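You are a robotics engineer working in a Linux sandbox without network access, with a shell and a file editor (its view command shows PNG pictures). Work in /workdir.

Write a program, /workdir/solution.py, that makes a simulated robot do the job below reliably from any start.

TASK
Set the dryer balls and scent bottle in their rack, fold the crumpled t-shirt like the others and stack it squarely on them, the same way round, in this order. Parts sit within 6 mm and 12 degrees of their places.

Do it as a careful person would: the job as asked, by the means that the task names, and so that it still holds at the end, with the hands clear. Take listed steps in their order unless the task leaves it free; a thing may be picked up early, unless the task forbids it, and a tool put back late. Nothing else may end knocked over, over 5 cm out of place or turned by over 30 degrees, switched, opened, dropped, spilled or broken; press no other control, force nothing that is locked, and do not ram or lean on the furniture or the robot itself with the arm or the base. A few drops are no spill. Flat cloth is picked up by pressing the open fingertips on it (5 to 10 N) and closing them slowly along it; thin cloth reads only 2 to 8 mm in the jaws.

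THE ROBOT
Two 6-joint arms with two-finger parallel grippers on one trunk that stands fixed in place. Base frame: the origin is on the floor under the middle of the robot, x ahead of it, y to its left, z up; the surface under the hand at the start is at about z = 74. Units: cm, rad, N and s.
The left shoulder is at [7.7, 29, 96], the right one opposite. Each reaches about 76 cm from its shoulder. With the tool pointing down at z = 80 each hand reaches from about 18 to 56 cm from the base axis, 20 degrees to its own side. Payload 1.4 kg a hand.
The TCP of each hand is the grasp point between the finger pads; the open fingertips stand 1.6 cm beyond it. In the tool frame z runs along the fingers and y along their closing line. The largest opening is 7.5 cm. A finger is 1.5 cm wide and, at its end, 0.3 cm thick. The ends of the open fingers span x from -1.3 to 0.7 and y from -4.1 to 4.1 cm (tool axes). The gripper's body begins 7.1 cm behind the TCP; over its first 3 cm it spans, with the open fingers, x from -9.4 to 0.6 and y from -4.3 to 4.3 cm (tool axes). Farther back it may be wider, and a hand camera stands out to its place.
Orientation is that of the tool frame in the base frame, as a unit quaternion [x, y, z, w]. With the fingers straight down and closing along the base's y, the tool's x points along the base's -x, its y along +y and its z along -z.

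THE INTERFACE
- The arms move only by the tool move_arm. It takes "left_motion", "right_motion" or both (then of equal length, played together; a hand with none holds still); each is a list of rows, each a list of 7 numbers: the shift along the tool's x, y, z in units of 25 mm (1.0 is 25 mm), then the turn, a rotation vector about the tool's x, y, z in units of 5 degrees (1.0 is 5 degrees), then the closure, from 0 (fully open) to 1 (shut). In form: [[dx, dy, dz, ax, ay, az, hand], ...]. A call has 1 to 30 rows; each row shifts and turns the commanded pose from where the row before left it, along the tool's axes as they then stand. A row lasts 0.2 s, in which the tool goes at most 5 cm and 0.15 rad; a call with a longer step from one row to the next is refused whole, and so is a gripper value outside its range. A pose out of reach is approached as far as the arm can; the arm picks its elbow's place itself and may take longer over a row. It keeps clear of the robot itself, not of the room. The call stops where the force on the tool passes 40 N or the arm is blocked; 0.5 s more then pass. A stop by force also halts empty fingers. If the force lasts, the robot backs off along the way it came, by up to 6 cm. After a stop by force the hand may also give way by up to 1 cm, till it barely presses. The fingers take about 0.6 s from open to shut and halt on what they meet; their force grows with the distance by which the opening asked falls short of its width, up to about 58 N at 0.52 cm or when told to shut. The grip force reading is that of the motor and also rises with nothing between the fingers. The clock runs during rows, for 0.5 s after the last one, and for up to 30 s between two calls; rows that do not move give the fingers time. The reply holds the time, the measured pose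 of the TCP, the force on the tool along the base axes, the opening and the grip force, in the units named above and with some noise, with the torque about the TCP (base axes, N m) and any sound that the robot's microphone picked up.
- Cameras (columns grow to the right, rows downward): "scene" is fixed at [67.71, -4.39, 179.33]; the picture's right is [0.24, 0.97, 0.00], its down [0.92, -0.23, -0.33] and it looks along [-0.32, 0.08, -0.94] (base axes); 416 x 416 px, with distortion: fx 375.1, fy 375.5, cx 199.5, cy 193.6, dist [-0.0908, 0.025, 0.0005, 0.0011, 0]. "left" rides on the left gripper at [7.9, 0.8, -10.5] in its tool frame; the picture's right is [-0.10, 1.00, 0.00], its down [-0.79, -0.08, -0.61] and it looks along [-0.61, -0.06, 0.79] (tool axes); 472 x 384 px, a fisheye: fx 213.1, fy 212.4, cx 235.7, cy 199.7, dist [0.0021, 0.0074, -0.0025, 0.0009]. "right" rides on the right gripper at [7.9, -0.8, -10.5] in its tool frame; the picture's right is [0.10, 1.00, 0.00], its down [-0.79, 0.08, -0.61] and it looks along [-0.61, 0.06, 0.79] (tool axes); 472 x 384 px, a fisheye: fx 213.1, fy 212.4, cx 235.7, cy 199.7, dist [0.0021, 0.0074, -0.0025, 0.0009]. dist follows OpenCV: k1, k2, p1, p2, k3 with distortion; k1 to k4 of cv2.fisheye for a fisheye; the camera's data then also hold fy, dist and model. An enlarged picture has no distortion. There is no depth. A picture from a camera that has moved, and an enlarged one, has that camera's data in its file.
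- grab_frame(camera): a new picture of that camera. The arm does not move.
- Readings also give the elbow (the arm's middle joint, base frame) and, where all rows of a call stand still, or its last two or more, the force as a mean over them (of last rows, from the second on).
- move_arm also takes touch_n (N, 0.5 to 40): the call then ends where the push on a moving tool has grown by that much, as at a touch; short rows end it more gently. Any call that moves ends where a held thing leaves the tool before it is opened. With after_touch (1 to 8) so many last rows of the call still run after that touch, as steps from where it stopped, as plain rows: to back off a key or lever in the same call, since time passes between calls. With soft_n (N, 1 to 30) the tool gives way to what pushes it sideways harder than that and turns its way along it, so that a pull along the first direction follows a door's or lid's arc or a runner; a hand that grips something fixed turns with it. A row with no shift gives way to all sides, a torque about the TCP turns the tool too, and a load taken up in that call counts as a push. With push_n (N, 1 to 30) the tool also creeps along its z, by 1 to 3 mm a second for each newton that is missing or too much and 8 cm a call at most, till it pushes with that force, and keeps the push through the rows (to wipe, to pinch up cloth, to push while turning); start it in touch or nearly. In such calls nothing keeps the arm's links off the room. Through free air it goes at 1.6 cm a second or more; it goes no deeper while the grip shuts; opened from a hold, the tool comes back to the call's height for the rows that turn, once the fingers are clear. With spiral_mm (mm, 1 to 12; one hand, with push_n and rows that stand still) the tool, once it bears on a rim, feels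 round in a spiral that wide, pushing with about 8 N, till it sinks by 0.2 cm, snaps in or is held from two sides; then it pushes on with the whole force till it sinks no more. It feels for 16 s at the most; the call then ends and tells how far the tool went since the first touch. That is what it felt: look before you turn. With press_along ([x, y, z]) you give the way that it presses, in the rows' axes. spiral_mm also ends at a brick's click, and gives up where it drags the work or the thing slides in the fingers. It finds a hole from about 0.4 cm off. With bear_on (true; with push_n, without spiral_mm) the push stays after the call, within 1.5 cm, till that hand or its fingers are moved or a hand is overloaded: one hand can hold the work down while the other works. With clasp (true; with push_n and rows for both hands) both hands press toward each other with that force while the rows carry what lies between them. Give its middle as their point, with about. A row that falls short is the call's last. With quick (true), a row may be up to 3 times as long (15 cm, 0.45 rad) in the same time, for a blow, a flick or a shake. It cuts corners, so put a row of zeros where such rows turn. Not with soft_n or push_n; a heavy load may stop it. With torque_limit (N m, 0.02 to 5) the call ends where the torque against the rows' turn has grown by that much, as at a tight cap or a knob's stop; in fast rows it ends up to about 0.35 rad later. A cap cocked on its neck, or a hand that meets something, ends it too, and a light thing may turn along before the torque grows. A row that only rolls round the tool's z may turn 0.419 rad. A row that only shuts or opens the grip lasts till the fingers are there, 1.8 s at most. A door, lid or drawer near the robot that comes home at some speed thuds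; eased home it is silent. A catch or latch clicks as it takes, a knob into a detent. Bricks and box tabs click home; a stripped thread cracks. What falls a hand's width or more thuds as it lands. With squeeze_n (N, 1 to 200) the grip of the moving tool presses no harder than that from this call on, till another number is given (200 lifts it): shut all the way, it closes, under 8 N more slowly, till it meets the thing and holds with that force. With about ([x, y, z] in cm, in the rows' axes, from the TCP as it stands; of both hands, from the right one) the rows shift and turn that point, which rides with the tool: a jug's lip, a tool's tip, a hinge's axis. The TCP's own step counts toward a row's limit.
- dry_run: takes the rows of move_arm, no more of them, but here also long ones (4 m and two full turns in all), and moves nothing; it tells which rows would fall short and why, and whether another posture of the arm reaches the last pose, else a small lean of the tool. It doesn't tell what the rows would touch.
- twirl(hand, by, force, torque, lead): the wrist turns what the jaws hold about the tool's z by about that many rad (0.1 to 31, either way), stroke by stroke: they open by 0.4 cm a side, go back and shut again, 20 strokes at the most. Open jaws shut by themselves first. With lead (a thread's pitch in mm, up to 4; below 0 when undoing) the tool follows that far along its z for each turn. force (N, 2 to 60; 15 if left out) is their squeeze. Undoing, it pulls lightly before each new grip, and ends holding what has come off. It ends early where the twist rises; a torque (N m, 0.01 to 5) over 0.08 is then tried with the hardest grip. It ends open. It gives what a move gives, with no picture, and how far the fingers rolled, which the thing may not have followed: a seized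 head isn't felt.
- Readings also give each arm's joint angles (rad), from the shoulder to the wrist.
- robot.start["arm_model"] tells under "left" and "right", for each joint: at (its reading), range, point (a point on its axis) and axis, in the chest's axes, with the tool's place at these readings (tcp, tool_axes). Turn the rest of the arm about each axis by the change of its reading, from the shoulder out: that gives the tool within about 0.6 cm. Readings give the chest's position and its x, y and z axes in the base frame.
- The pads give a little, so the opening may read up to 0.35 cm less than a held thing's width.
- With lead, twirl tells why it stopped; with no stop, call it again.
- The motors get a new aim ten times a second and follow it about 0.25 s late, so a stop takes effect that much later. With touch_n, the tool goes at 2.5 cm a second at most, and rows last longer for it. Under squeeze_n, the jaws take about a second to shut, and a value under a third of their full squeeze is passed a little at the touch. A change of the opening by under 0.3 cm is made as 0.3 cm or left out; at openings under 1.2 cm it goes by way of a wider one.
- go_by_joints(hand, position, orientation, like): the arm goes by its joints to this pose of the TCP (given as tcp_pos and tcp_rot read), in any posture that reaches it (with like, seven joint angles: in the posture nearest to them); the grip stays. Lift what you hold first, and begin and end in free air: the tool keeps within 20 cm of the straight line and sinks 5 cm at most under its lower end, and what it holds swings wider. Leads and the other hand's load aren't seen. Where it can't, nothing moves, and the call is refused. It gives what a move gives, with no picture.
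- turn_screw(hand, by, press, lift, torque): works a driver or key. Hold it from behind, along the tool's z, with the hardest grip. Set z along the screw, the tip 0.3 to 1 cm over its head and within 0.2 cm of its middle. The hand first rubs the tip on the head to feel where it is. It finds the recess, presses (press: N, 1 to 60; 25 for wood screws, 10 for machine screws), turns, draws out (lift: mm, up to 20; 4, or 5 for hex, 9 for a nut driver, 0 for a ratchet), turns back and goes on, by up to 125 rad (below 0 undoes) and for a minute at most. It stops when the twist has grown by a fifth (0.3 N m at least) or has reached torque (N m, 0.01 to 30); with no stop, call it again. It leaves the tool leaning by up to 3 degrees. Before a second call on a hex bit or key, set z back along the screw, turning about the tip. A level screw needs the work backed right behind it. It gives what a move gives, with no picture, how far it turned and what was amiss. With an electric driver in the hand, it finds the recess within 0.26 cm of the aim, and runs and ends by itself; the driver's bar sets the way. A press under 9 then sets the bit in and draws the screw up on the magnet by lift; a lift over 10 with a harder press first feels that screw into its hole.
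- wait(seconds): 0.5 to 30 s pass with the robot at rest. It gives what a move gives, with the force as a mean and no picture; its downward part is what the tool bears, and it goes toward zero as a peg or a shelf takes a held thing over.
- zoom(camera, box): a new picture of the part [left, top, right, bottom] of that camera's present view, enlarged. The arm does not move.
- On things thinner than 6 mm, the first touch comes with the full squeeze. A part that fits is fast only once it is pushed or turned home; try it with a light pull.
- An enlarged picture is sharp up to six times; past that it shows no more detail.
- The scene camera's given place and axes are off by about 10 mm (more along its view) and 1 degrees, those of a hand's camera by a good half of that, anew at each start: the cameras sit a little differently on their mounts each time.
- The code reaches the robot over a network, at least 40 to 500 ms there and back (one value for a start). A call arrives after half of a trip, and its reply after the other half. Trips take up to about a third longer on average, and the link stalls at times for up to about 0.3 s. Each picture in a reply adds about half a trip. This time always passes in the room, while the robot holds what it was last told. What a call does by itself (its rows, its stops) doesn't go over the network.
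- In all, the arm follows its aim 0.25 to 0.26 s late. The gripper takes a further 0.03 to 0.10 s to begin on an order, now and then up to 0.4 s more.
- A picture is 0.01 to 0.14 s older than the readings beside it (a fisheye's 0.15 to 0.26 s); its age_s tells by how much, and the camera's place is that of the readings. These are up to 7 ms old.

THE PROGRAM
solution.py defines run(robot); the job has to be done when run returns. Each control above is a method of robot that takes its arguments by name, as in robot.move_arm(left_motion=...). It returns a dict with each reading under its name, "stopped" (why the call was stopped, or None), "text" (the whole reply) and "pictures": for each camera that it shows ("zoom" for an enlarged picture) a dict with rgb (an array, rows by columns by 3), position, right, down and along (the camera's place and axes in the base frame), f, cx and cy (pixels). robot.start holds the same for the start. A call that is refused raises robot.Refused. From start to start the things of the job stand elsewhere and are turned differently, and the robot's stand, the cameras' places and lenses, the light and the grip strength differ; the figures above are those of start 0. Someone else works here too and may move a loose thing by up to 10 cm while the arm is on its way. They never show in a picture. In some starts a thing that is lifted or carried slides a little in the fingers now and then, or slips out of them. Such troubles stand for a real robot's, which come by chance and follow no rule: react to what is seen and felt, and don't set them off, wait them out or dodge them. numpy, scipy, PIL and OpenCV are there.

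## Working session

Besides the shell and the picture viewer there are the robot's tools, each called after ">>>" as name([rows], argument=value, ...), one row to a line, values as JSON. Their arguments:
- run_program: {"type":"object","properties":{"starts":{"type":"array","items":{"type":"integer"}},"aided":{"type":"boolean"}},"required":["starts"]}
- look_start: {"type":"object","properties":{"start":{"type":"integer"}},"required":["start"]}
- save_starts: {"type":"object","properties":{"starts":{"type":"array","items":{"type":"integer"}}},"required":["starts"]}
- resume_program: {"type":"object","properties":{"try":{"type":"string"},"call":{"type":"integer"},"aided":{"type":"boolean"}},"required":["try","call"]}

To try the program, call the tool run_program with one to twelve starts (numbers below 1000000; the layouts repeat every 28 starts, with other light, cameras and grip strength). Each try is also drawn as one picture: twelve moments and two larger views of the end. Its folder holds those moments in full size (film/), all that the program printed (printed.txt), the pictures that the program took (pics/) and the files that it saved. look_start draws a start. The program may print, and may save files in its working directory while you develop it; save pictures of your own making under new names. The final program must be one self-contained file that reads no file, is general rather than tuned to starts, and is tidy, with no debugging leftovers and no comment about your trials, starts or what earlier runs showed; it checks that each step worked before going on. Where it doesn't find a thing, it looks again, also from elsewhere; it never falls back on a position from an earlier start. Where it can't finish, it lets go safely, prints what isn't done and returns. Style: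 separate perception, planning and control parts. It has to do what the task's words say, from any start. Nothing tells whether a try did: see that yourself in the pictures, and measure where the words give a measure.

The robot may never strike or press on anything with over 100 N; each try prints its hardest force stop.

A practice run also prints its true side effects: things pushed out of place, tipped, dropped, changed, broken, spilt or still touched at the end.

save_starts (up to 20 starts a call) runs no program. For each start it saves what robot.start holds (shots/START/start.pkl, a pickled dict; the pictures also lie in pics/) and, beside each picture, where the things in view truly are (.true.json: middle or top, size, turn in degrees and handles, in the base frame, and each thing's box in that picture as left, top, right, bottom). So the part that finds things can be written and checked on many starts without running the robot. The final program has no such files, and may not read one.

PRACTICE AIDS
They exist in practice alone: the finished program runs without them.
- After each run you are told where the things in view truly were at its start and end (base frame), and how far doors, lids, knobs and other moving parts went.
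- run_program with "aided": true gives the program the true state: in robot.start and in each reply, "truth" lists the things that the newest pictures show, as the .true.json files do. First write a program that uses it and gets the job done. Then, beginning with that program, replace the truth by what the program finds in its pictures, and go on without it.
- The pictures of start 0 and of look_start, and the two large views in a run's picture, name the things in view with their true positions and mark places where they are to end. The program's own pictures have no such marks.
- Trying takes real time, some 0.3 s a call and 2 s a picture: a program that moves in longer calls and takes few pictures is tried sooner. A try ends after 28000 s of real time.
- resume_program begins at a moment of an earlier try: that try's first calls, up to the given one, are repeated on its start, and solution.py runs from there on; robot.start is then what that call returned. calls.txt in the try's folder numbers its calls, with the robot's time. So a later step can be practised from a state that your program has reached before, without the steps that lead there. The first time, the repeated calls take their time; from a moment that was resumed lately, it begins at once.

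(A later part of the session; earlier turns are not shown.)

```bash
cd /workdir && cat src/f_control.py src/c_eyes.py src/d_plan.py dev/spy.py dev/build.sh dev/resume.sh dev/r.sh
```

```text
# ----------------------------------------------------------------------------------------------
# Control
# ----------------------------------------------------------------------------------------------

FULL_OPENING = 7.5


class Arms:
    """Moves the hands. The rows of move_arm are relative, so it keeps track of the commanded poses."""

    def __init__(self, robot):
        self.robot, self.reading = robot, robot.start
        self.aim = {hand: self.pose(hand) for hand in SIDE}
        self.closure = {hand: 0.0 for hand in SIDE}
        self.unsure = set(SIDE)

    def pose(self, hand):
        return Pose(np.array(self.reading[hand + "_tcp_pos"]), Rotation.from_quat(self.reading[hand + "_tcp_rot"]).as_matrix())

    def opening(self, hand):
        return self.reading[hand + "_opening"]

    def load(self, hand):
        """The upward push on the hand, in N."""
        return self.reading[hand + "_ft_force"][2]

    def lag(self, hand):
        """How far the hand stays above its commanded height."""
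        return self.pose(hand).pos[2] - self.aim[hand].pos[2]

    def _motions(self, rows):
        return {hand + "_motion": [[*map(float, row), self.closure[hand]] for row in rows[hand]] for hand in rows}

    def keep_apart(self, paths):
        """Whether the robot lets the two hands follow these paths together, coming down on their starts."""
        ways = {hand: [self.aim[hand]] + route(hand, self.aim[hand], path[0]) + path[1:] for hand, path in paths.items()}
        reply = self.robot.dry_run(**self._motions({hand: rows_between(way) for hand, way in ways.items()}))
        if "every" not in reply["text"]: log('   dry', reply["text"][:130])  #D
        return "other arm" not in reply["text"]

    def _send(self, rows, **options):
        self.reading = self.robot.move_arm(**self._motions(rows), **options)
        if self.reading["stopped"] or "push_n" in options:
            log('   !! STOP', self.reading["stopped"], {h: self.pose(h).pos for h in rows})  #D
            self.aim.update({hand: self.pose(hand) for hand in rows})
            self.unsure.update(rows)

    def _short_row(self):
        """The number of the row that fell short of its pose in the last call, or None."""
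        notes = [value for name, value in self.reading.items() if "out of reach" in name]
        if notes: log('   !! SHORT', {k: v for k, v in self.reading.items() if "out of reach" in k}, {h: self.pose(h).pos for h in SIDE})  #D
        return min((int(number) for note in notes for number in re.findall(r"\d+", note)[:1]), default=None)

    def move(self, paths, step=4.5):
        """Leads the hands along their paths, in step with each other."""
        tracks = weave(self.aim, paths, step)
        for start in range(0, min(map(len, tracks.values())) - 1, 30):
            parts = {hand: track[start:start + 31] for hand, track in tracks.items()}
            self._send({hand: rows_between(part) for hand, part in parts.items()})
            stop = self.reading["stopped"]
            if stop and "blocked" in stop and all(length(self.aim[hand].pos - paths[hand][-1].pos) < 1.5 for hand in paths):
                return
            if stop:
                raise Trouble("the arm was " + stop.split(";")[0])
            short = self._short_row()
            self.aim.update({hand: part[min(short or 30, len(part) - 1)] for hand, part in parts.items()})
            if short:
                self.unsure.update(parts)
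                raise Trouble("the arm fell short of a pose")

    def shift(self, shifts, step=3.0):
        self.move({hand: [shifted(self.aim[hand], shift)] for hand, shift in shifts.items()}, step)

    def travel(self, goals, height=SAFE_Z):
        self.move({hand: route(hand, self.aim[hand], goal, height) for hand, goal in goals.items()})

    def settle(self, places, tolerance=0.3, tries=3, axes=(1, 1, 1)):
        """Moves the command on till the soft arms have truly brought their TCPs to the places."""
        for _ in range(tries):
            errors = {hand: (place - self.pose(hand).pos) * axes for hand, place in places.items()}
            errors = {hand: error for hand, error in errors.items() if length(error) > tolerance}
            if errors:
                self.shift({hand: error * min(1.0, 4.0 / length(error)) for hand, error in errors.items()})

    def press(self, hands, height):
        """Lowers the hands, which have just come down to this height over the table, till they bear on it lightly."""
        free = {hand: self.lag(hand) for hand in hands}
        give = {hand: np.interp(stretch(hand, self.aim[hand].pos), (42.0, 64.0), (0.7, 1.3)) for hand in hands}
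        self.shift({hand: -(height + give[hand]) * UP for hand in hands}, 1.2)
        for _ in range(4):
            missing = {hand: give[hand] - max(self.lag(hand) - free[hand], 0.0) for hand in hands}
            if max(missing.values()) > 0.3:
                self.shift({hand: -(depth + 0.1) * UP for hand, depth in missing.items() if depth > 0.3}, 1.0)
        log('   press', {h: '%.1f lag %.1f F %.0f' % (free[h], self.lag(h), self.load(h)) for h in hands})  #D

    def plan_opening(self, hands, opening):
        """Has the fingers go to this opening with the next move."""
        self.closure.update({hand: round(1 - opening / FULL_OPENING, 3) for hand in hands})

    def set_opening(self, hands, opening, **options):
        self.plan_opening(hands, opening)
        self._send({hand: np.zeros((1, 6)) for hand in hands}, **options)

    def shut(self, hands, force):
        self.set_opening(hands, 0.0, squeeze_n=force)

    def park(self, hands=tuple(SIDE)):
        """Takes the hands out of the way and out of the scene camera's view."""
        away = [hand for hand in hands if length(self.aim[hand].pos - park_pose(hand).pos) > 0.5]
        if away:
            self.travel({hand: park_pose(hand) for hand in away})
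        for hand in self.unsure & set(hands):
            pose = park_pose(hand)
            self.reading = self.robot.go_by_joints(hand=hand, position=pose.pos.tolist(),
                                                   orientation=Rotation.from_matrix(pose.rot).as_quat().tolist(),
                                                   like=list(self.reading[hand + "_joint angles"]))
            self.aim[hand] = pose
            self.unsure.discard(hand)


class Eyes:
    """Takes the pictures and corrects them for the cameras' errors."""

    def __init__(self, robot, arms):
        self.robot, self.arms = robot, arms
        self.offset = np.zeros(3)
        self.scene_camera = View(robot.start["pictures"]["scene"])
        self.wood = {name: wood_tone(View(robot.start["pictures"][name])) for name in ("scene", *SIDE)}
        self.mount_errors = {hand: [mount_error(View(robot.start["pictures"][hand]), arms.pose(hand))] for hand in SIDE}

    def _arm_screens(self, hands):
        return [ball for hand in hands for ball in zip(*arm_balls(hand, self.arms.pose(hand)))]

    def _scene_view(self, picture):
        view = View(picture, self.wood["scene"])
        view.position += self.offset
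        view.screens = self._arm_screens(SIDE)
        keep(view, self.wood['scene'])  #D
        return view

    def scene(self):
        return self._scene_view(self.robot.grab_frame(camera="scene")["pictures"]["scene"])

    def zoom(self, centre, half):
        """The scene camera's enlarged view of a round patch of the table."""
        rim = at(np.array([unit(a) for a in range(0, 360, 30)]) * half + centre[:2], TABLE_Z + 2) - self.offset
        pixels, most = self.scene_camera.pixels(rim), min(self.scene_camera.lit.shape) - 1
        side = int(min(np.ptp(pixels, axis=0).max(), most))
        left, top = np.clip((pixels.min(axis=0) + pixels.max(axis=0) - side) / 2, 0, most - side).astype(int).tolist()
        return self._scene_view(self.robot.zoom(camera="scene", box=[left, top, left + side, top + side])["pictures"]["zoom"])

    def hand(self, hand):
        time.sleep(PICTURE_LAG)
        view = View(self.robot.grab_frame(camera=hand)["pictures"][hand], self.wood[hand])
        tool, opening = self.arms.pose(hand), self.arms.opening(hand)
        if opening > 7.4 and len(self.mount_errors[hand]) < 5:
            self.mount_errors[hand].append(mount_error(view, tool))
        view.position += tool.rot @ np.median(self.mount_errors[hand], axis=0)
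        view.tool, view.opening, view.screens = tool, opening, self._arm_screens([OTHER[hand]])
        keep(view, self.wood[hand])  #D
        return view


# ----------------------------------------------------------------------------------------------
# Planning
# ----------------------------------------------------------------------------------------------

SAFE_Z = 87.5
EXTRA_LEANS = sorted(range(-56, 104, 2), key=abs)
TILTS = sorted(range(-40, 52, 4), key=abs)
BALL_HOLD = np.array([-0.3, 0.0, 0.3])
BOTTLE_HOLD, BOTTLE_WAIST, BOTTLE_SLANT = np.array([-0.3, 0.0, 0.0]), 4.0, 14
FINGER_POINTS = np.array([(-1.1, 1.4), (0.5, 1.4), (0.4, -0.5), (-2.6, -0.5), (0.4, -2.5), (-2.0, -2.5), (-4.5, -2.5),
                          (0.4, -5.0), (-3.2, -5.0), (-7.0, -5.0)])

Grip = namedtuple("Grip", "score pose tilt")


def shifted(pose, shift):
    return Pose(pose.pos + shift, pose.rot)


def raised(pose, height):
    return shifted(pose, (0.0, 0.0, height))


def solve(hand, point, yaw=None, lean=(0.0, 0.0), hold=(0.0, 0.0, 0.0), margin=0.06):
    """The pose that brings the tool's point hold to a place, with as much more lean as the arm needs, or None."""
    point, heading = np.asarray(point, float), bearing(hand, point)
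    for extra in EXTRA_LEANS:
        rot = attitude(heading if yaw is None else yaw, lean + extra * unit(heading))
        pose = Pose(point - rot @ hold, rot)
        if reachable(hand, pose, margin):
            return pose
    return None


def blend(hand, start, end, shares, polar=False):
    """Poses between two poses, turning the way that the wrist can; with polar, on an arc round the arm's axis."""
    (yaw, lean), (end_yaw, end_lean) = yaw_and_lean(start.rot), yaw_and_lean(end.rot)
    heading, end_heading = bearing(hand, start.pos), bearing(hand, end.pos)
    turn = wrap(end_heading - heading) + wrap(end_yaw - end_heading) - wrap(yaw - heading)
    poses = []
    for share in shares:
        point = start.pos + share * (end.pos - start.pos)
        if polar:
            out = (1 - share) * stretch(hand, start.pos) + share * stretch(hand, end.pos)
            point[:2] = arm_base(hand) + out * unit(heading + share * wrap(end_heading - heading))
        poses.append(solve(hand, point, yaw + share * turn, lean + share * (end_lean - lean), margin=0.03))
        if poses[-1] is None:
            raise Trouble(f"the {hand} arm cannot reach {np.round(point)}")
    return poses


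def rows_between(poses):
    """The shifts and turns of move_arm that lead through the poses."""
    return np.array([np.append((b.pos - a.pos) @ a.rot / 2.5, Rotation.from_matrix(a.rot.T @ b.rot).as_rotvec(degrees=True) / 5)
                     for a, b in zip(poses, poses[1:])])


def weave(starts, paths, step):
    """For each hand its pose at every row; the hands pass the poses of their paths together."""
    tracks = {hand: [starts[hand]] for hand in paths}
    for ends in zip(*paths.values()):
        count = 1
        while True:
            shares = np.arange(1, count + 1) / count
            legs = {hand: blend(hand, tracks[hand][-1], end, shares) for hand, end in zip(paths, ends)}
            rows = np.vstack([rows_between(tracks[hand][-1:] + leg) for hand, leg in legs.items()])
            excess = max(length(rows[:, :3]).max() * 2.5 / step, length(rows[:, 3:]).max() * 5 / 8.2)
            if excess <= 1:
                break
            count = max(count + 1, int(count * min(excess, 2.0 if count > 1 else 60.0)))
            if count > 90:
                raise Trouble("no smooth way for the arm")
        for hand, leg in legs.items():
            tracks[hand] += leg
    return tracks


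def route(hand, start, end, height=SAFE_Z):
    """A path that rises clear of the things on the table, swings round the arm's axis and comes down."""
    above_start, above_end = (raised(pose, max(0.0, height - pose.pos[2])) for pose in (start, end))
    return [above_start] + blend(hand, above_start, above_end, (0.25, 0.5, 0.75, 1.0), polar=True) + [end]


def park_pose(hand):
    return Pose(np.array([20.0, 57.0 * SIDE[hand], 96.0]), attitude(60.0 * SIDE[hand]))


def lookout(hand, point, distance=15.0):
    """A pose from which the hand's camera has a free view round a point."""
    for extra in range(0, 30, 3):
        pose = solve(hand, point, hold=(3.0, 0.0, distance + extra), margin=0.1)
        if pose is not None and pose.pos[2] > SAFE_Z - 1:
            return pose
    return solve(hand, at(arm_base(hand) + 50 * unit(bearing(hand, point)), 98.0), lean=30 * unit(bearing(hand, point)))


def posts(places, top, radius):
    """Upright obstacles with round tops, as rows of x, y, the height of the top's centre and the radius."""
    places = np.reshape(places, (-1, 2))
    return np.column_stack([places, np.full(len(places), top - radius), np.full(len(places), radius)])


def clearance(pose, opening, obstacles):
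    """The least gap between the hand and the obstacles or, but for the fingers, the table."""
    fingers = np.vstack([np.insert(FINGER_POINTS, 1, side * (opening / 2 + 0.25), axis=1) for side in (-1, 1)])
    body, body_radii = (values[1:] for values in hand_balls(pose))
    points = np.vstack([pose.pos + fingers @ pose.rot.T, body])
    radii = np.append(np.full(len(fingers), 0.3), body_radii + 0.5)
    gaps = np.hypot(length(points[:, None, :2] - obstacles[:, :2]), np.maximum(points[:, 2:] - obstacles[:, 2], 0))
    return min((gaps - radii[:, None] - obstacles[:, 3]).min(initial=9.0), (body[:, 2] - body_radii).min() - TABLE_Z)


def grip_poses(hand, point, hold, yaws, tilts, rise=7.0):
    """For each yaw, the pose with the first of these tilts about the closing line that the arm reaches with ease."""
    out = at(unit(bearing(hand, point)), 0.0)
    for yaw in yaws:
        for tilt in tilts:
            rot = attitude(yaw, tilt * unit(yaw))
            pose = Pose(point - rot @ hold, rot)
            if all(reachable(hand, shifted(pose, s)) for s in (out - (0, 0, 1), -out, (0, 0, rise))):
                yield pose, yaw, tilt
                break


def best_grip(hand, point, hold, opening, obstacles, tilts=TILTS, failed=()):
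    """The grip at a point that keeps best clear of the obstacles and of failed poses, with little tilt and roll, or None."""
    heading, grips = bearing(hand, point), []
    for pose, yaw, tilt in grip_poses(hand, point, hold, heading + np.arange(-100, 101, 10), tilts):
        alike = sum(length(pose.pos - other.pos) < 3.0 and np.trace(pose.rot.T @ other.rot) > 2.7 for other in failed)
        ease = -0.02 * abs(tilt) - 0.003 * abs(yaw - heading) - 0.6 * alike - 0.2 * max(0.0, 4.5 - body_gap(pose))
        grips.append(Grip(min(clearance(pose, opening, obstacles), 1.6) + ease, pose, tilt))
    return max(grips, key=first, default=None)


def bottle_grips(hand, source, target, obstacles, failed, slant=0):
    """The score and the grips that take the upright bottle from one foot point to another, with a slant there, or None."""
    pairs = []
    for tilt in TILTS:
        take = best_grip(hand, source + BOTTLE_WAIST * UP, BOTTLE_HOLD, 6.0, obstacles, [tilt], failed)
        put = take and best_grip(hand, target + BOTTLE_WAIST * UP, BOTTLE_HOLD, 4.0, obstacles, [tilt + slant], failed)
        if put:
            pairs.append((min(take.score, put.score + 0.02 * slant), take, put))
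    return max(pairs, key=first, default=None)


def relay_spots(table, obstacles):
    """Free places on the table that both hands reach, the best first."""
    spots = np.moveaxis(np.mgrid[max(table.near + 7, 30):56:2, -20:21:2], 0, -1).reshape(-1, 2)
    room = (length(spots[:, None] - obstacles[:, :2]) - obstacles[:, 3]).min(axis=1)
    cost = np.maximum(np.maximum(stretch("left", spots), stretch("right", spots)), 44) - 4 * np.minimum(room, 8)
    return spots[np.argsort(cost)][:40]




import time, pickle
np.set_printoptions(precision=1, suppress=True, linewidth=200)
_LOG = open('log.txt', 'a'); _S = {'t': 0, 'truth': [], 'n': 0, 'T0': time.time()}
def log(*a): print('%3d %5.1f' % (_S['n'], _S['t']), *a, file=_LOG, flush=True)
def tr(name, p):
    T = [np.array(t['centre']) for t in _S['truth'] if name in t['name']]
    return 'true-seen %s' % (min(T, key=lambda c: length(c - p)) - p) if T else ''
class spy:
    def __init__(s, robot): s.r = robot; s.start = robot.start; s.Refused = robot.Refused
    def __getattr__(s, n):
        def call(**k):
            r = getattr(s.r, n)(**k); _S['n'] += 1; _S['t'] = r.get('time_s', _S['t'])
            if r.get('pictures'): _S['truth'] = r.get('truth', [])
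            return r
        return call
_print = print
def print(*a, **k):
    _print(*a, **k)
    if 'file' not in k: log('PRINT', *a)
def keep(view, wood):
    d = {k: v for k, v in vars(view).items() if k not in ('tone', 'lit')}
    if d['tool'] is not None: d['tool'] = tuple(d['tool'])
    pickle.dump((_S['n'], d, wood, _S['truth']), open('views.pkl', 'ab'))
def tb():
    R = [t for t in _S['truth'] if 'rack' in t['name']]; B = [t for t in _S['truth'] if 'bottle' in t['name']]
    if not R or not B: return ''
    c = np.array(B[0]['centre']); s = min((at(Frame(R[0]['centre'], R[0]['yaw'] + k).world(SOCKET), RACK_Z + 3.2) for k in (0, 180)), key=lambda p: length(p - c))
    return 'TRUE middle-socket %s tilt %s' % (c - s, B[0]['tilt'])
def _shirt(): return next((t for t in _S['truth'] if 'lies_open' in t), None)
def _pile(): return max((t for t in _S['truth'] if 'folded' in t['name'] and 'lies_open' not in t), key=lambda t: t['centre'][2], default=None)
def ts():
    t = _shirt()
    return 'TRUE c %s open %.2f neck %s top %.1f wall %.0f' % (np.array(t['centre']), t['lies_open'], np.array(t['neck']), t['top_z'], time.time() - _S['T0']) if t else ''
def tp(F):
    t = _pile()
    return 'TRUE-seen %s %.1f' % (np.array(t['centre'][:2]) - F.origin, wrap(t['yaw'] + 90 - F.heading)) if t else ''
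def te():
    t, p = _shirt(), _pile()
    if not t or not p: return ''
    F = Frame(p['centre'], p['yaw'] + 90)
    return 'ON PILE centre %s neck %s corners %s hem %s' % (F.local(t['centre']), F.local(t['neck']), F.local(t['corners']).ravel(), F.local(t['own_corners'][:2]).ravel())
def lit(x):
    if isinstance(x, Frame): return 'Frame(%r, %r)' % (x.origin.tolist(), x.heading)
    if isinstance(x, np.ndarray): return 'np.array(%r, %r).reshape(%r)' % (x.tolist(), x.dtype.name, x.shape)
    if isinstance(x, np.generic): return repr(x.item())
    if isinstance(x, dict): return '{%s}' % ', '.join('%r: %s' % (k, lit(v)) for k, v in x.items())
    if hasattr(x, '_fields'): return '%s(%s)' % (type(x).__name__, ', '.join(map(lit, x)))
    if isinstance(x, list): return '[%s]' % ', '.join(map(lit, x))
    if isinstance(x, tuple): return '(%s,)' % ', '.join(map(lit, x)) if x else '()'
    return repr(x)
def mark(name, f):
    skip = ('robot', 'reading', 'arms', 'eyes', 'place', 'hands', 'site', 'scene_camera')
    state = {k: {n: v for n, v in vars(o).items() if n not in skip} for k, o in dict(place=f.place, arms=f.arms, eyes=f.eyes, hands=f.hands, fold=f).items()}
    open('marks.txt', 'a').write('%s %d %s\n' % (name, _S['n'], lit(state)))
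def restore(robot, n, state):
    _S['n'] = n; robot = spy(robot); place = Workplace.__new__(Workplace); arms = place.arms = Arms.__new__(Arms); eyes = place.eyes = Eyes.__new__(Eyes)
    arms.robot = eyes.robot = robot; eyes.arms = arms; arms.reading = robot.wait(seconds=.5); eyes.scene_camera = View(robot.grab_frame(camera='scene')['pictures']['scene'])
    f = Folding(place)
    for k, o in dict(place=place, arms=arms, eyes=eyes, hands=f.hands, fold=f).items(): vars(o).update(state[k])
    f.site = Site(place.table, place.rack, place.pile, eyes.scene())
    return f
#!/bin/bash
# build.sh [extra dev files]: concatenates the source parts into solution.py
cd /workdir; cat src/*.py $(for f in "$@"; do echo dev/$f; done) > solution.py; python3 -m py_compile solution.py; date
#!/bin/bash
# resume.sh 045/14 mark[:k] 'python lines using f' : builds solution.py to go on from a mark
d=/workdir/runs/${1/\//_start}; m=${2%%:*}; k=1; [[ $2 == *:* ]] && k=${2##*:}
line=$(grep "^$m " $d/marks.txt | sed -n ${k}p); n=$(echo "$line" | cut -d' ' -f2)
printf 'def run(robot):\n    f = restore(robot, %s, %s)\n    %s\n' "$n" "$(echo "$line" | cut -d' ' -f3-)" "$3" > /workdir/dev/x_resume.py
/workdir/dev/build.sh spy.py $4 x_resume.py; echo "try $(basename $d) call $n"
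#!/bin/bash
# r.sh run pattern: greps the logs of a run
for d in /workdir/runs/$1_start*; do echo "== ${d##*start}"; grep -E "$2" $d/log.txt | cut -c1-${3:-170}; done
```

```bash
cd /workdir && cat src/g_job.py
```

```text
# ----------------------------------------------------------------------------------------------
# The job
# ----------------------------------------------------------------------------------------------

HOVER = 7.0
BALL_FORCE, BOTTLE_FORCE = 20.0, 50.0


class Workplace:
    """The robot, and what is known about the things on its table."""

    def __init__(self, robot):
        self.arms = Arms(robot)
        self.eyes = Eyes(robot, self.arms)
        self.table = self.rack = self.bottle = self.pile = None
        self.balls, self.filled, self.bottle_seated = [], np.zeros(len(SEATS), bool), False
        self.cloth, self.false_bottles, self.false_balls = np.zeros((0, 2)), [], []

    def window(self):
        """Middle and half size of the table's top."""
        near, far, right, left = self.table
        return np.array([near + far, right + left]) / 2, np.array([far - near, left - right]) / 2 + 2

    def views(self):
        """Views of the table: first from the scene camera, then from the hands, from one place after the other."""
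        self.arms.park()
        yield self.eyes.scene()
        middle = min(self.window()[0][0], 50.0)
        for y in (25.0, 0.0, -25.0, -50.0):
            yield self.eyes.zoom(np.array([middle, y]), 32.0)
        for hand, sides in (("right", (-50.0, -15.0, -70.0)), ("left", (10.0, 40.0))):
            for y in sides:
                self.arms.travel({hand: lookout(hand, (middle, y, TABLE_Z), 25.0)})
                yield self.eyes.hand(hand)
            self.arms.park()

    def find_table_and_rack(self):
        """Finds both, and tunes the scene camera to the left arm by a close look at the rack."""
        self.arms.park()
        self.table = find_table(self.eyes.scene())
        for view in self.views():
            rack, match = find_rack(view, *self.window(), range(0, 360, 3), 0.3)
            view = self.eyes.zoom(rack.origin, 20.0)
            rack, match = find_rack(view, rack.origin, 8.0, range(0, 360, 2))
            log('rack', rack.origin, rack.heading, match)  #D
            if match < 0.28:
                continue
            middle, turn, _ = fit_edges(view, rack_edges(view, rack, filled_seats(view, rack)), at(rack.origin, RACK_Z),
                                        (0.8, 0.8, 2.0, 0.01, 0.01, 0.03), 0.3)
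            rack = Frame(rack.origin, rack.heading + angle_of(turn[:, 0]))
            self.arms.park(["right"])
            self.arms.travel({"left": lookout("left", at(rack.origin, RACK_Z))})
            view = self.eyes.hand("left")
            close, _ = find_rack(view, rack.origin, 6.0, rack.heading + np.arange(-8, 9, 2))
            guesses = [Frame(origin, rack.heading) for origin in (close.origin, rack.origin)]
            seen, turn, match = max((fit_rack(view, guess, filled_seats(view, guess), (0.0, 0.0)) for guess in guesses), key=last)
            way = (seen - view.tool.pos) @ turn
            log('rack close', view.tool.pos + way, '%.2f' % match, 'scene', middle, tr('rack', view.tool.pos + way))  #D
            if match > 0.5:
                self.rack = Frame(view.tool.pos + way, rack.heading)
                self.eyes.offset += at(self.rack.origin, RACK_Z) - middle
                self.arms.park()
                self.table = find_table(self.eyes.scene())
                return
        raise Trouble("the rack was not found")

    def look_at_rack(self):
        """Finds the rack anew, with the arms out of the way."""
        self.arms.park()
        view = self.eyes.zoom(self.rack.origin, 27.0)
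        self.rack, _ = find_rack(view, self.rack.origin, 13.0, self.rack.heading + np.arange(-60, 61, 1.5))
        self.filled = filled_seats(view, self.rack)

    def look_for_balls(self):
        self.balls = []
        for view in self.views():
            if not self.balls:
                plan = Plan(view, *self.window(), TABLE_Z + 2, 0.5)
                self.cloth = plan.xy[::3, ::3][cloth_mask(plan)[::3, ::3]] if not view.fisheye else self.cloth
            known = [*at(np.reshape(self.balls, (-1, 2)), BALL_Z), *at(self.rack.world(SEATS[self.filled]), SEATED_BALL_Z)]
            self.balls += [ball for ball in find_balls(view, self.table, *self.window())
                           if all(view.miss(at(ball, BALL_Z), other) > (4.5 if view.fisheye else 3.3) for other in known)
                           and sum(length(ball - other) < 2.0 for other in self.false_balls) < 3]
            if len(self.balls) + self.filled.sum() >= len(SEATS):
                return

    def look_for_bottle(self):
        def free(xy):
            clear = on_table(self.table, xy, -1.0) & (xy[..., 1] < self.table.left - 2) & (self.rack.distance(xy, RACK_SIZE) > 0.5)
            for ball in self.balls:
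                clear &= length(xy - ball) > 3.0
            return clear

        self.bottle = None
        for view in self.views():
            found = []
            for foot, _ in find_bottle(view, *self.window(), free):
                close = view if view.fisheye else self.eyes.zoom(foot, 8.0)
                for place, likeness in find_bottle(close, foot, 3.0, free)[:1]:
                    doubt = 0.25 * sum(length(place - other) < 2.0 for other in self.false_bottles)
                    found.append((likeness + last(fit_bottle(close, place, 0.25)) - doubt, place))
            log('bottle candidates', [(round(m, 2), p[:2].round().tolist()) for m, p in sorted(found, key=first)[::-1][:2]])  #D
            if found and max(found, key=first)[0] > 0.95:
                self.bottle = max(found, key=first)[1]
                return

    def look_at_pile(self, distance=20.0):
        """Finds the pile from above, in the readings of the right arm. Gives whether it is there."""
        self.arms.park(["left"])
        self.arms.travel({"right": lookout("right", at(self.pile.origin, PILE_Z), distance)})
        view = self.eyes.hand("right")
        pile, likeness = find_duck(view, self.pile.origin, 14.0, PILE_Z)
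        if likeness < 0.6:
            return False
        for _ in range(2):
            middle, turn, match = fit_pile(view, pile, (0.0, 0.0), (1.5, 1.5, 1.0, 0.07, 0.07, 0.1))
            pile = Frame(middle, pile.heading + angle_of(turn[:, 0]))
        self.pile = Frame(view.tool.pos + (middle - view.tool.pos) @ turn, pile.heading)
        log('pile', self.pile.origin, '%.1f match %.2f %.2f' % (self.pile.heading, likeness, match), tp(self.pile))  #D
        return match > 0.7

    def find_pile(self):
        for view in self.views():
            middle, half = self.window()
            self.pile, likeness = find_duck(view, middle - (0.0, 15.0), half + (0.0, 15.0), PILE_Z)
            if likeness > 0.7 and self.look_at_pile():
                return
        raise Trouble("the pile of folded shirts was not found")

    def look_at_shirt(self):
        """The shirt's silhouette, with the arms out of the way."""
        best = None
        for view in self.views():
            shirt = find_shirt(view, *self.window(), self.pile)
            if shirt and not view.fisheye:
                reach = length(shirt.rim - shirt.centre).max() + 3.0
                shirt = find_shirt(self.eyes.zoom(shirt.centre, reach), shirt.centre, reach + 3.0, self.pile)
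            if shirt and shirt.whole:
                return shirt
            best = max(best, shirt, key=lambda found: found.area if found else 0.0)
        if best is None:
            raise Trouble("the shirt was not found")
        return best

    def obstacles(self, but=None):
        """All that stands on the table, but for the thing at one place."""
        top = np.moveaxis(np.mgrid[-5.6:5.7:1.6, -11.2:11.3:1.6], 0, -1)
        things = [posts(self.balls, BALL_Z + BALL_RADIUS, BALL_RADIUS),
                  posts(self.rack.world(SEATS[self.filled]), SEATED_BALL_Z + BALL_RADIUS, BALL_RADIUS)]
        if self.bottle is not None:
            things.append(posts(self.bottle[:2], self.bottle[2] + BOTTLE_HEIGHT + 0.5, BOTTLE_RADIUS + 0.6))
        things = np.vstack(things)
        if but is not None:
            things = things[length(things[:, :2] - but[:2]) > 1.0]
        if self.pile is not None:
            things = np.vstack([things, posts(self.pile.world(spaced(FOLDED_OUTLINE, 1.6)[0] * 0.9), PILE_Z, 1.0)])
        return np.vstack([things, posts(self.rack.world(top), RACK_Z - 0.8, 1.0), posts(self.cloth, TABLE_Z + 3.5, 0.6)])


class Racking:
    """Sets the balls and the bottle in the rack."""

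    def __init__(self, place):
        self.place, self.arms, self.eyes = place, place.arms, place.eyes
        self.tilts, self.residuals, self.failed = {}, [], []
        self.held_foot, self.held_up, self.bottle_on_rack = None, None, False

    def run(self):
        """Gives what is left undone."""
        place, failures = self.place, {"ball": 0, "bottle": 0}
        for _ in range(14):
            place.look_at_rack()
            place.look_for_balls()
            if not self.bottle_on_rack and failures["bottle"] < 5:
                place.look_for_bottle()
            log('survey', np.array(place.table), 'balls', len(place.balls), place.filled * 1, place.bottle)  #D
            steps = [("ball", seat, SEATS[seat]) for seat in np.flatnonzero(~place.filled)] * (failures["ball"] < 9)
            steps += [("bottle", None, SOCKET)] * (place.bottle is not None and not place.bottle_seated and failures["bottle"] < 5)
            steps = [step for step in steps if place.balls or step[0] == "bottle"]
            if not steps:
                break
            steps.sort(key=lambda step: (failures[step[0]] // 2, step[0] == "ball", -stretch("left", place.rack.world(step[2]))))
            for kind, seat, _ in steps:
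                try:
                    if kind == "bottle":
                        self.seat_bottle()
                    elif place.balls:
                        self.seat_ball(seat)
                except Trouble as trouble:
                    print(f"Racking a {kind}: {trouble}.")
                    failures[kind] += 1
                    self.put_down_all()
                    break
        if self.residuals:
            self.eyes.offset[:2] += np.median(self.residuals, axis=0)
        empty = int((~place.filled).sum())
        return [f"{empty} of the balls not in the rack"] * (empty > 0) + ["the bottle not in the rack"] * (not place.bottle_seated)

    def put_down_all(self):
        """Sets down whatever a hand still holds, on a free spot."""
        for hand in SIDE:
            if self.arms.closure[hand] == 1 and self.arms.opening(hand) > 1.0:
                self.set_aside(hand)
            elif self.arms.closure[hand] > 0:
                self.arms.shift({hand: (0, 0, max(0.0, SAFE_Z - self.arms.aim[hand].pos[2]))})
                self.arms.set_opening([hand], FULL_OPENING)

    def set_aside(self, hand):
        """Sets the held ball or bottle down where both hands reach it. Gives that spot."""
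        obstacles, options = self.place.obstacles(), []
        for spot in relay_spots(self.place.table, obstacles)[::3]:
            if self.arms.opening(hand) > 3.5:
                grip = best_grip(hand, at(spot, BALL_Z + 0.3), BALL_HOLD, 6.4, obstacles)
            else:
                grip = best_grip(hand, at(spot, TABLE_Z + BOTTLE_WAIST), BOTTLE_HOLD, 4.0, obstacles, [self.tilts[hand]])
            options += [(grip.score - 0.01 * len(options), grip.pose, spot)] if grip else []
        if not options:
            raise Trouble("there is no free spot on the table")
        _, pose, spot = max(options, key=first)
        self.set_down(hand, pose)
        return spot

    def set_down(self, hand, pose):
        self.arms.travel({hand: raised(pose, 3.0)})
        self.arms.settle({hand: pose.pos + (0, 0, 3.0)}, 0.6, 1)
        self.arms.shift({hand: (0, 0, -3.4 if self.arms.opening(hand) > 3.5 else -4.6)}, 1.0)
        self.let_go(hand)

    def let_go(self, hand):
        self.arms.set_opening([hand], self.arms.opening(hand) + 0.7)
        self.arms.set_opening([hand], min(self.arms.opening(hand) + 1.2, 6.4))
        self.arms.shift({hand: (0, 0, HOVER)})
        self.arms.closure[hand] = 0.0

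    def check_hold(self, hand, width):
        if abs(self.arms.opening(hand) - width) > 0.6:
            raise Trouble(f"nothing is held: the {hand} hand reads {self.arms.opening(hand)} cm")

    def sight_hole(self, hand, spot):
        """The hand's view, where it shows a hole of the rack, and the turn that levels it. Follows a rack that has moved."""
        for last_look in (False, True):
            view = self.eyes.hand(hand)
            free = view.screens
            view.screens = free + [(view.tool.pos, view.opening / 2 + 0.6)]
            hole, turn, match = fit_rack(view, self.place.rack, self.place.filled, spot)
            view.screens = free
            if match < .6: log('   rack match %.2f' % match)  #D
            if match > (0.4 if last_look else 0.5):
                return view, hole, turn
            if not last_look:
                pose, before = self.arms.aim[hand], self.place.rack.world(spot)
                self.place.look_at_rack()
                self.arms.travel({hand: shifted(raised(pose, 1.5), at(self.place.rack.world(spot) - before, 0.0))})
        raise Trouble("the rack is not seen from the hand")

    # The balls

    def choose_ball(self):
        """The hand and the ball that are easiest, the left hand being the one that reaches the rack."""
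        options = []
        for hand, (index, ball) in itertools.product(SIDE, enumerate(self.place.balls)):
            grip = best_grip(hand, at(ball, BALL_Z), BALL_HOLD, FULL_OPENING, self.place.obstacles(ball), failed=self.failed)
            if grip:
                doubt = sum(length(ball - other) < 2.0 for other in self.place.false_balls) + (not on_table(self.place.table, ball))
                options.append((grip.score - 0.55 * (hand == "right") - doubt, hand, index, grip))
        if not options:
            raise Trouble("no ball is in reach")
        return max(options, key=first)[1:]

    def take_ball(self, hand, index, grip):
        place, arms = self.place, self.arms
        expected, leeway = place.balls.pop(index), 3.3 + 1.2 * min(len(self.failed), 2)
        self.failed.append(grip.pose)
        arms.park([OTHER[hand]])
        arms.travel({hand: raised(grip.pose, HOVER)})
        view = self.eyes.hand(hand)
        near = [ball for ball in find_balls(view, place.table, expected, 7.0) if length(ball - expected) < leeway]
        centre, match = fit_ball(view, at(min(near, key=lambda ball: length(ball - expected), default=expected), BALL_Z))
        log('ball', hand, expected, 'tilt', grip.tilt, 'score %.1f' % grip.score, 'seen', centre - at(expected, BALL_Z), '%.2f' % match, len(near), tr('dryer', centre))  #D
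        seated = (length(place.rack.world(SEATS[place.filled]) - centre[:2]) < 2.2).any()
        if match < (0.28 if near else 0.6) or length(centre[:2] - expected) > leeway or seated:
            place.false_balls += [expected] * int(not near or seated)
            raise Trouble("the ball is not where it was")
        self.residuals.append(centre[:2] - expected)
        target = centre - arms.pose(hand).rot @ BALL_HOLD
        arms.shift({hand: target + 4.0 * UP - arms.pose(hand).pos})
        arms.settle({hand: target + 4.0 * UP}, 0.4, 2, (1, 1, 0))
        centre, match = fit_ball(self.eyes.hand(hand), centre)
        if match < .7 or length(centre - arms.pose(hand).rot @ BALL_HOLD - target) > .8: log('   again', centre - arms.pose(hand).rot @ BALL_HOLD - target, '%.2f' % match)  #D
        if match < 0.25:
            raise Trouble("the ball has gone")
        target = centre - arms.pose(hand).rot @ BALL_HOLD
        arms.settle({hand: target}, 0.45, 1, (1, 1, 0))
        arms.shift({hand: target - arms.pose(hand).pos}, 2.0)
        arms.settle({hand: target}, 0.6, 2, (0, 0, 1))
        arms.shut([hand], BALL_FORCE)
        self.check_hold(hand, 2 * BALL_RADIUS - 0.25)
        self.failed.pop()

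    def seat_ball(self, seat):
        place, arms = self.place, self.arms
        hand, index, grip = self.choose_ball()
        if hand == "right":
            self.take_ball(hand, index, grip)
            spot = self.set_aside(hand)
            place.balls.append(spot)
            hand, index = "left", -1
            grip = best_grip(hand, at(spot, BALL_Z), BALL_HOLD, FULL_OPENING, place.obstacles(spot))
        put = best_grip(hand, at(place.rack.world(SEATS[seat]), SEATED_BALL_Z + 0.3), BALL_HOLD, 6.4, place.obstacles())
        if put is None or grip is None:
            raise Trouble("the seat is out of reach")
        self.take_ball(hand, index, grip)
        arms.travel({hand: raised(put.pose, 5.5)})
        self.check_hold(hand, 2 * BALL_RADIUS - 0.25)
        view, hole, turn = self.sight_hole(hand, SEATS[seat])
        way = (hole - view.tool.pos - view.tool.rot @ BALL_HOLD) @ turn
        target = view.tool.pos + way + (SEATED_BALL_Z - RACK_Z + 0.3) * UP
        arms.shift({hand: target + (0, 0, 2.5) - arms.pose(hand).pos})
        arms.settle({hand: target}, 0.4, 2, (1, 1, 0))
        arms.shift({hand: target - arms.pose(hand).pos}, 1.5)
        if arms.load(hand) < 3.0:
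            arms.settle({hand: target + 0.4 * UP}, 0.6, 1, (0, 0, 1))
        log('   seat', seat, 'tilt', put.tilt, 'score %.1f' % put.score, 'err', arms.pose(hand).pos - target, 'vs plan', target - put.pose.pos)  #D
        self.check_hold(hand, 2 * BALL_RADIUS - 0.25)
        self.let_go(hand)
        place.filled[seat] = True

    # The bottle

    def take_bottle(self, hand, grip):
        place, arms = self.place, self.arms
        self.failed.append(grip.pose)
        arms.park([OTHER[hand]])
        arms.travel({hand: raised(grip.pose, HOVER)})
        view = self.eyes.hand(hand)
        guesses = [foot for foot, _ in find_bottle(view, place.bottle, 4.0)[:2]] + [place.bottle]
        foot, up, match = max((fit_bottle(view, guess, 0.7) for guess in guesses), key=last)
        log('bottle', hand, place.bottle, 'tilt', grip.tilt, 'score %.1f' % grip.score, 'seen', foot - place.bottle, '%.2f' % match, tr('bottle', foot))  #D
        if match < 0.65:
            place.false_bottles.append(place.bottle)
            self.bottle_on_rack = False
            raise Trouble("the bottle is not where it was")
        self.tilts[hand] = grip.tilt
        self.grasp_bottle(hand, foot, up, (4.5, 0.0))
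        self.failed.pop()

    def grasp_bottle(self, hand, foot, up, heights):
        """Comes down on the bottle by these heights over the grip, looking at it from each, and shuts."""
        arms = self.arms
        self.place.bottle, self.bottle_on_rack, arms.closure[hand] = None, False, 0.2
        for height in heights:
            target = foot + BOTTLE_WAIST * up + height * UP - arms.pose(hand).rot @ BOTTLE_HOLD
            arms.shift({hand: target - arms.pose(hand).pos}, 2.0)
            arms.settle({hand: target}, 0.35, 2)
            foot, up, match = fit_bottle(self.eyes.hand(hand), foot, 0.5, up)
            if match < .8: log('   again', foot + (0, 0, BOTTLE_WAIST + height) - arms.pose(hand).rot @ BOTTLE_HOLD - arms.pose(hand).pos, '%.2f' % match)  #D
            if match < 0.6:
                raise Trouble("the bottle has gone")
        tool = arms.pose(hand)
        arms.shut([hand], BOTTLE_FORCE)
        self.check_hold(hand, 2 * BOTTLE_RADIUS - 0.1)
        self.held_foot, self.held_up = (foot - tool.pos) @ tool.rot * (1, 0, 1), up @ tool.rot * (1, 0, 1)
        self.held_up /= length(self.held_up)

    def way_to_socket(self, in_air=False):
        """The true way from the held bottle's foot to the socket's mouth, and the bottle's axis; it may have slid."""
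        self.check_hold("left", 2 * BOTTLE_RADIUS - 0.1)
        view, hole, turn = self.sight_hole("left", SOCKET)
        tool = view.tool
        foot, up = tool.pos + tool.rot @ self.held_foot, tool.rot @ self.held_up
        fits = [fit_bottle(view, foot, spread, up, sway) for spread, sway in ((0.3, 0.04), (0.6, 0.15))]
        slid = last(fits[1]) > last(fits[0]) + 0.1
        if last(fits[int(slid)]) > 0.6:
            foot, up, _ = fits[int(slid)]
        log('   way', (hole - foot) @ turn, 'slid', (foot - view.tool.pos) @ view.tool.rot - self.held_foot, 'up', up @ turn, '%.2f %.2f' % (fits[0][2], fits[1][2]), tb())  #D
        if in_air and slid:
            self.held_foot, self.held_up = (foot - tool.pos) @ tool.rot, up @ tool.rot
        return (hole - foot) @ turn, up @ turn

    def camera_side(self):
        return -at(unit(yaw_and_lean(self.arms.aim["left"].rot)[0]), 0.0)

    def slanted(self, up, slant):
        """The hand's pose that turns the held bottle about its foot, till it leans to the camera by the angle slant."""
        aim, back = self.arms.aim["left"], self.camera_side()
        turn = turn_about(np.cross(UP, back) * np.clip(math.radians(slant) - math.asin(up @ back), -0.4, 0.4))
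        foot = aim.pos + aim.rot @ self.held_foot
        return Pose(foot + turn @ (aim.pos - foot), turn @ aim.rot)

    def right_bottle(self, up):
        """Sets the bottle upright in its socket, pressing it down."""
        arms, back = self.arms, self.camera_side()
        slack = (arms.aim["left"].pos - arms.pose("left").pos) @ back
        pose = shifted(self.slanted(up, 0), -0.6 * slack * back - 0.8 * UP * (arms.load("left") < 8.0))
        nearer = (shifted(pose, way * back) for way in (0.0, 0.7, 1.4, 2.0))
        arms.move({"left": [next((other for other in nearer if reachable("left", other, 0.03)), pose)]}, 1.0)

    def seat_bottle(self):
        """Takes the bottle to its socket, by way of a better spot on the table if the hand would have to lean much."""
        place, arms = self.place, self.arms
        socket, obstacles = at(place.rack.world(SOCKET), RACK_Z - SOCKET_DEPTH), place.obstacles(place.bottle)
        direct = bottle_grips("left", place.bottle, socket, obstacles, self.failed, BOTTLE_SLANT)
        alone = best_grip("left", socket + BOTTLE_WAIST * UP, BOTTLE_HOLD, 4.0, obstacles, np.add(TILTS, BOTTLE_SLANT))
        if alone is None:
            raise Trouble("the bottle's socket is out of reach")
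        if direct is None or direct[0] < alone.score - 0.1:
            relays = []
            for spot in at(relay_spots(place.table, obstacles)[::5], TABLE_Z):
                onward = bottle_grips("left", spot, socket, obstacles, self.failed, BOTTLE_SLANT)
                for hand in SIDE:
                    there = bottle_grips(hand, place.bottle, spot, obstacles, self.failed)
                    if there and onward:
                        relays.append((min(there[0], onward[0]), hand, there, onward, spot))
                if relays and max(relays, key=first)[0] > alone.score - 0.1:
                    break
            if relays and (direct is None or max(relays, key=first)[0] > direct[0] + 0.2):
                _, hand, (_, take, put), direct, spot = max(relays, key=first)
                self.take_bottle(hand, take)
                self.set_down(hand, put.pose)
                place.bottle = spot
        if direct is None:
            raise Trouble("the bottle is out of reach")
        self.take_bottle("left", direct[1])
        arms.travel({"left": raised(direct[2].pose, SOCKET_DEPTH + 4.0)})
        log('   socket tilt', direct[2].tilt, 'score %.1f' % direct[2].score, 'foot', self.held_foot)  #D
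        self.insert_bottle()
        for _ in range(3):
            self.let_go("left")
            foot, up = self.inspect_socket()
            if place.bottle_seated or not self.bottle_on_rack:
                break
            self.grasp_bottle("left", foot, up, (0.0,))
            self.right_bottle(self.way_to_socket()[1])
        else:
            self.insert_bottle()
            self.let_go("left")
            self.inspect_socket()
        if not place.bottle_seated:
            raise Trouble("the bottle does not stand in its socket")

    def inspect_socket(self):
        """Tells from above whether the bottle stands right in its socket, wrong, or not there. Gives its foot and axis."""
        place = self.place
        view, hole, turn = self.sight_hole("left", SOCKET)
        fits = [fit_bottle(view, hole - depth * turn[:, 2], spread, turn[:, 2], sway)
                for depth, spread, sway in ((SOCKET_DEPTH, 0.15, 0.05), (0.8, 0.4, 0.2))]
        foot, up, match = fits[int(last(fits[1]) > last(fits[0]) + 0.12)]
        top = (foot + BOTTLE_HEIGHT * up - hole) @ turn
        log('   socket: top', top, up @ turn, '%.2f %.2f' % (fits[0][2], fits[1][2]), tb())  #D
        self.bottle_on_rack = match > 0.55
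        place.bottle_seated = self.bottle_on_rack and length(top[:2]) < 1.1 and top[2] < BOTTLE_HEIGHT - 0.5
        place.bottle = at(place.rack.world(SOCKET), RACK_Z - SOCKET_DEPTH) if self.bottle_on_rack else None
        return foot, up

    def insert_bottle(self):
        """Dips the low edge of the slanted bottle into the socket and draws it down the wall, which centres it."""
        arms, back = self.arms, self.camera_side()
        for aside in (0.0, 0.0, 0.3, -0.3):
            arms.shift({"left": max(0.0, RACK_Z + BOTTLE_WAIST + 4.0 - arms.aim["left"].pos[2]) * UP})
            way, up = self.way_to_socket(in_air=True)
            arms.move({"left": [shifted(self.slanted(up, BOTTLE_SLANT), way + 2.6 * UP - 0.8 * back)]}, 1.5)
            mouth = self.way_to_socket(in_air=True)[0] + arms.pose("left").pos
            arms.settle({"left": mouth + 1.1 * UP - 0.5 * back + aside * np.cross(UP, back)}, 0.15, 4, (1, 1, 0.6))
            arms.shift({"left": (mouth[2] - 0.9 - arms.pose("left").pos[2]) * UP}, 0.5)
            touch = arms.pose("left").pos[2]
            log('   down', arms.pose("left").pos - mouth, arms.reading['left_ft_force'])  #D
            for _ in range(6):
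                moved = arms.pose("left").pos - mouth
                if touch - arms.pose("left").pos[2] > 0.65 or moved[2] < -1.5 or moved @ back > 0.7:
                    break
                arms.shift({"left": 0.7 * back - 0.45 * UP * (arms.load("left") < 7.0)}, 0.35)
            log('   swept', _, arms.pose("left").pos - mouth, arms.reading['left_ft_force'])  #D
            way, up = self.way_to_socket()
            height = arms.pose("left").pos[2]
            if np.average((way[2], mouth[2] - height, touch - height + 0.3), weights=(1, 1, 2)) > 0.65:
                self.right_bottle(up)
                return
        arms.shift({"left": 5.0 * UP})
        raise Trouble("the bottle does not go into its socket")
```

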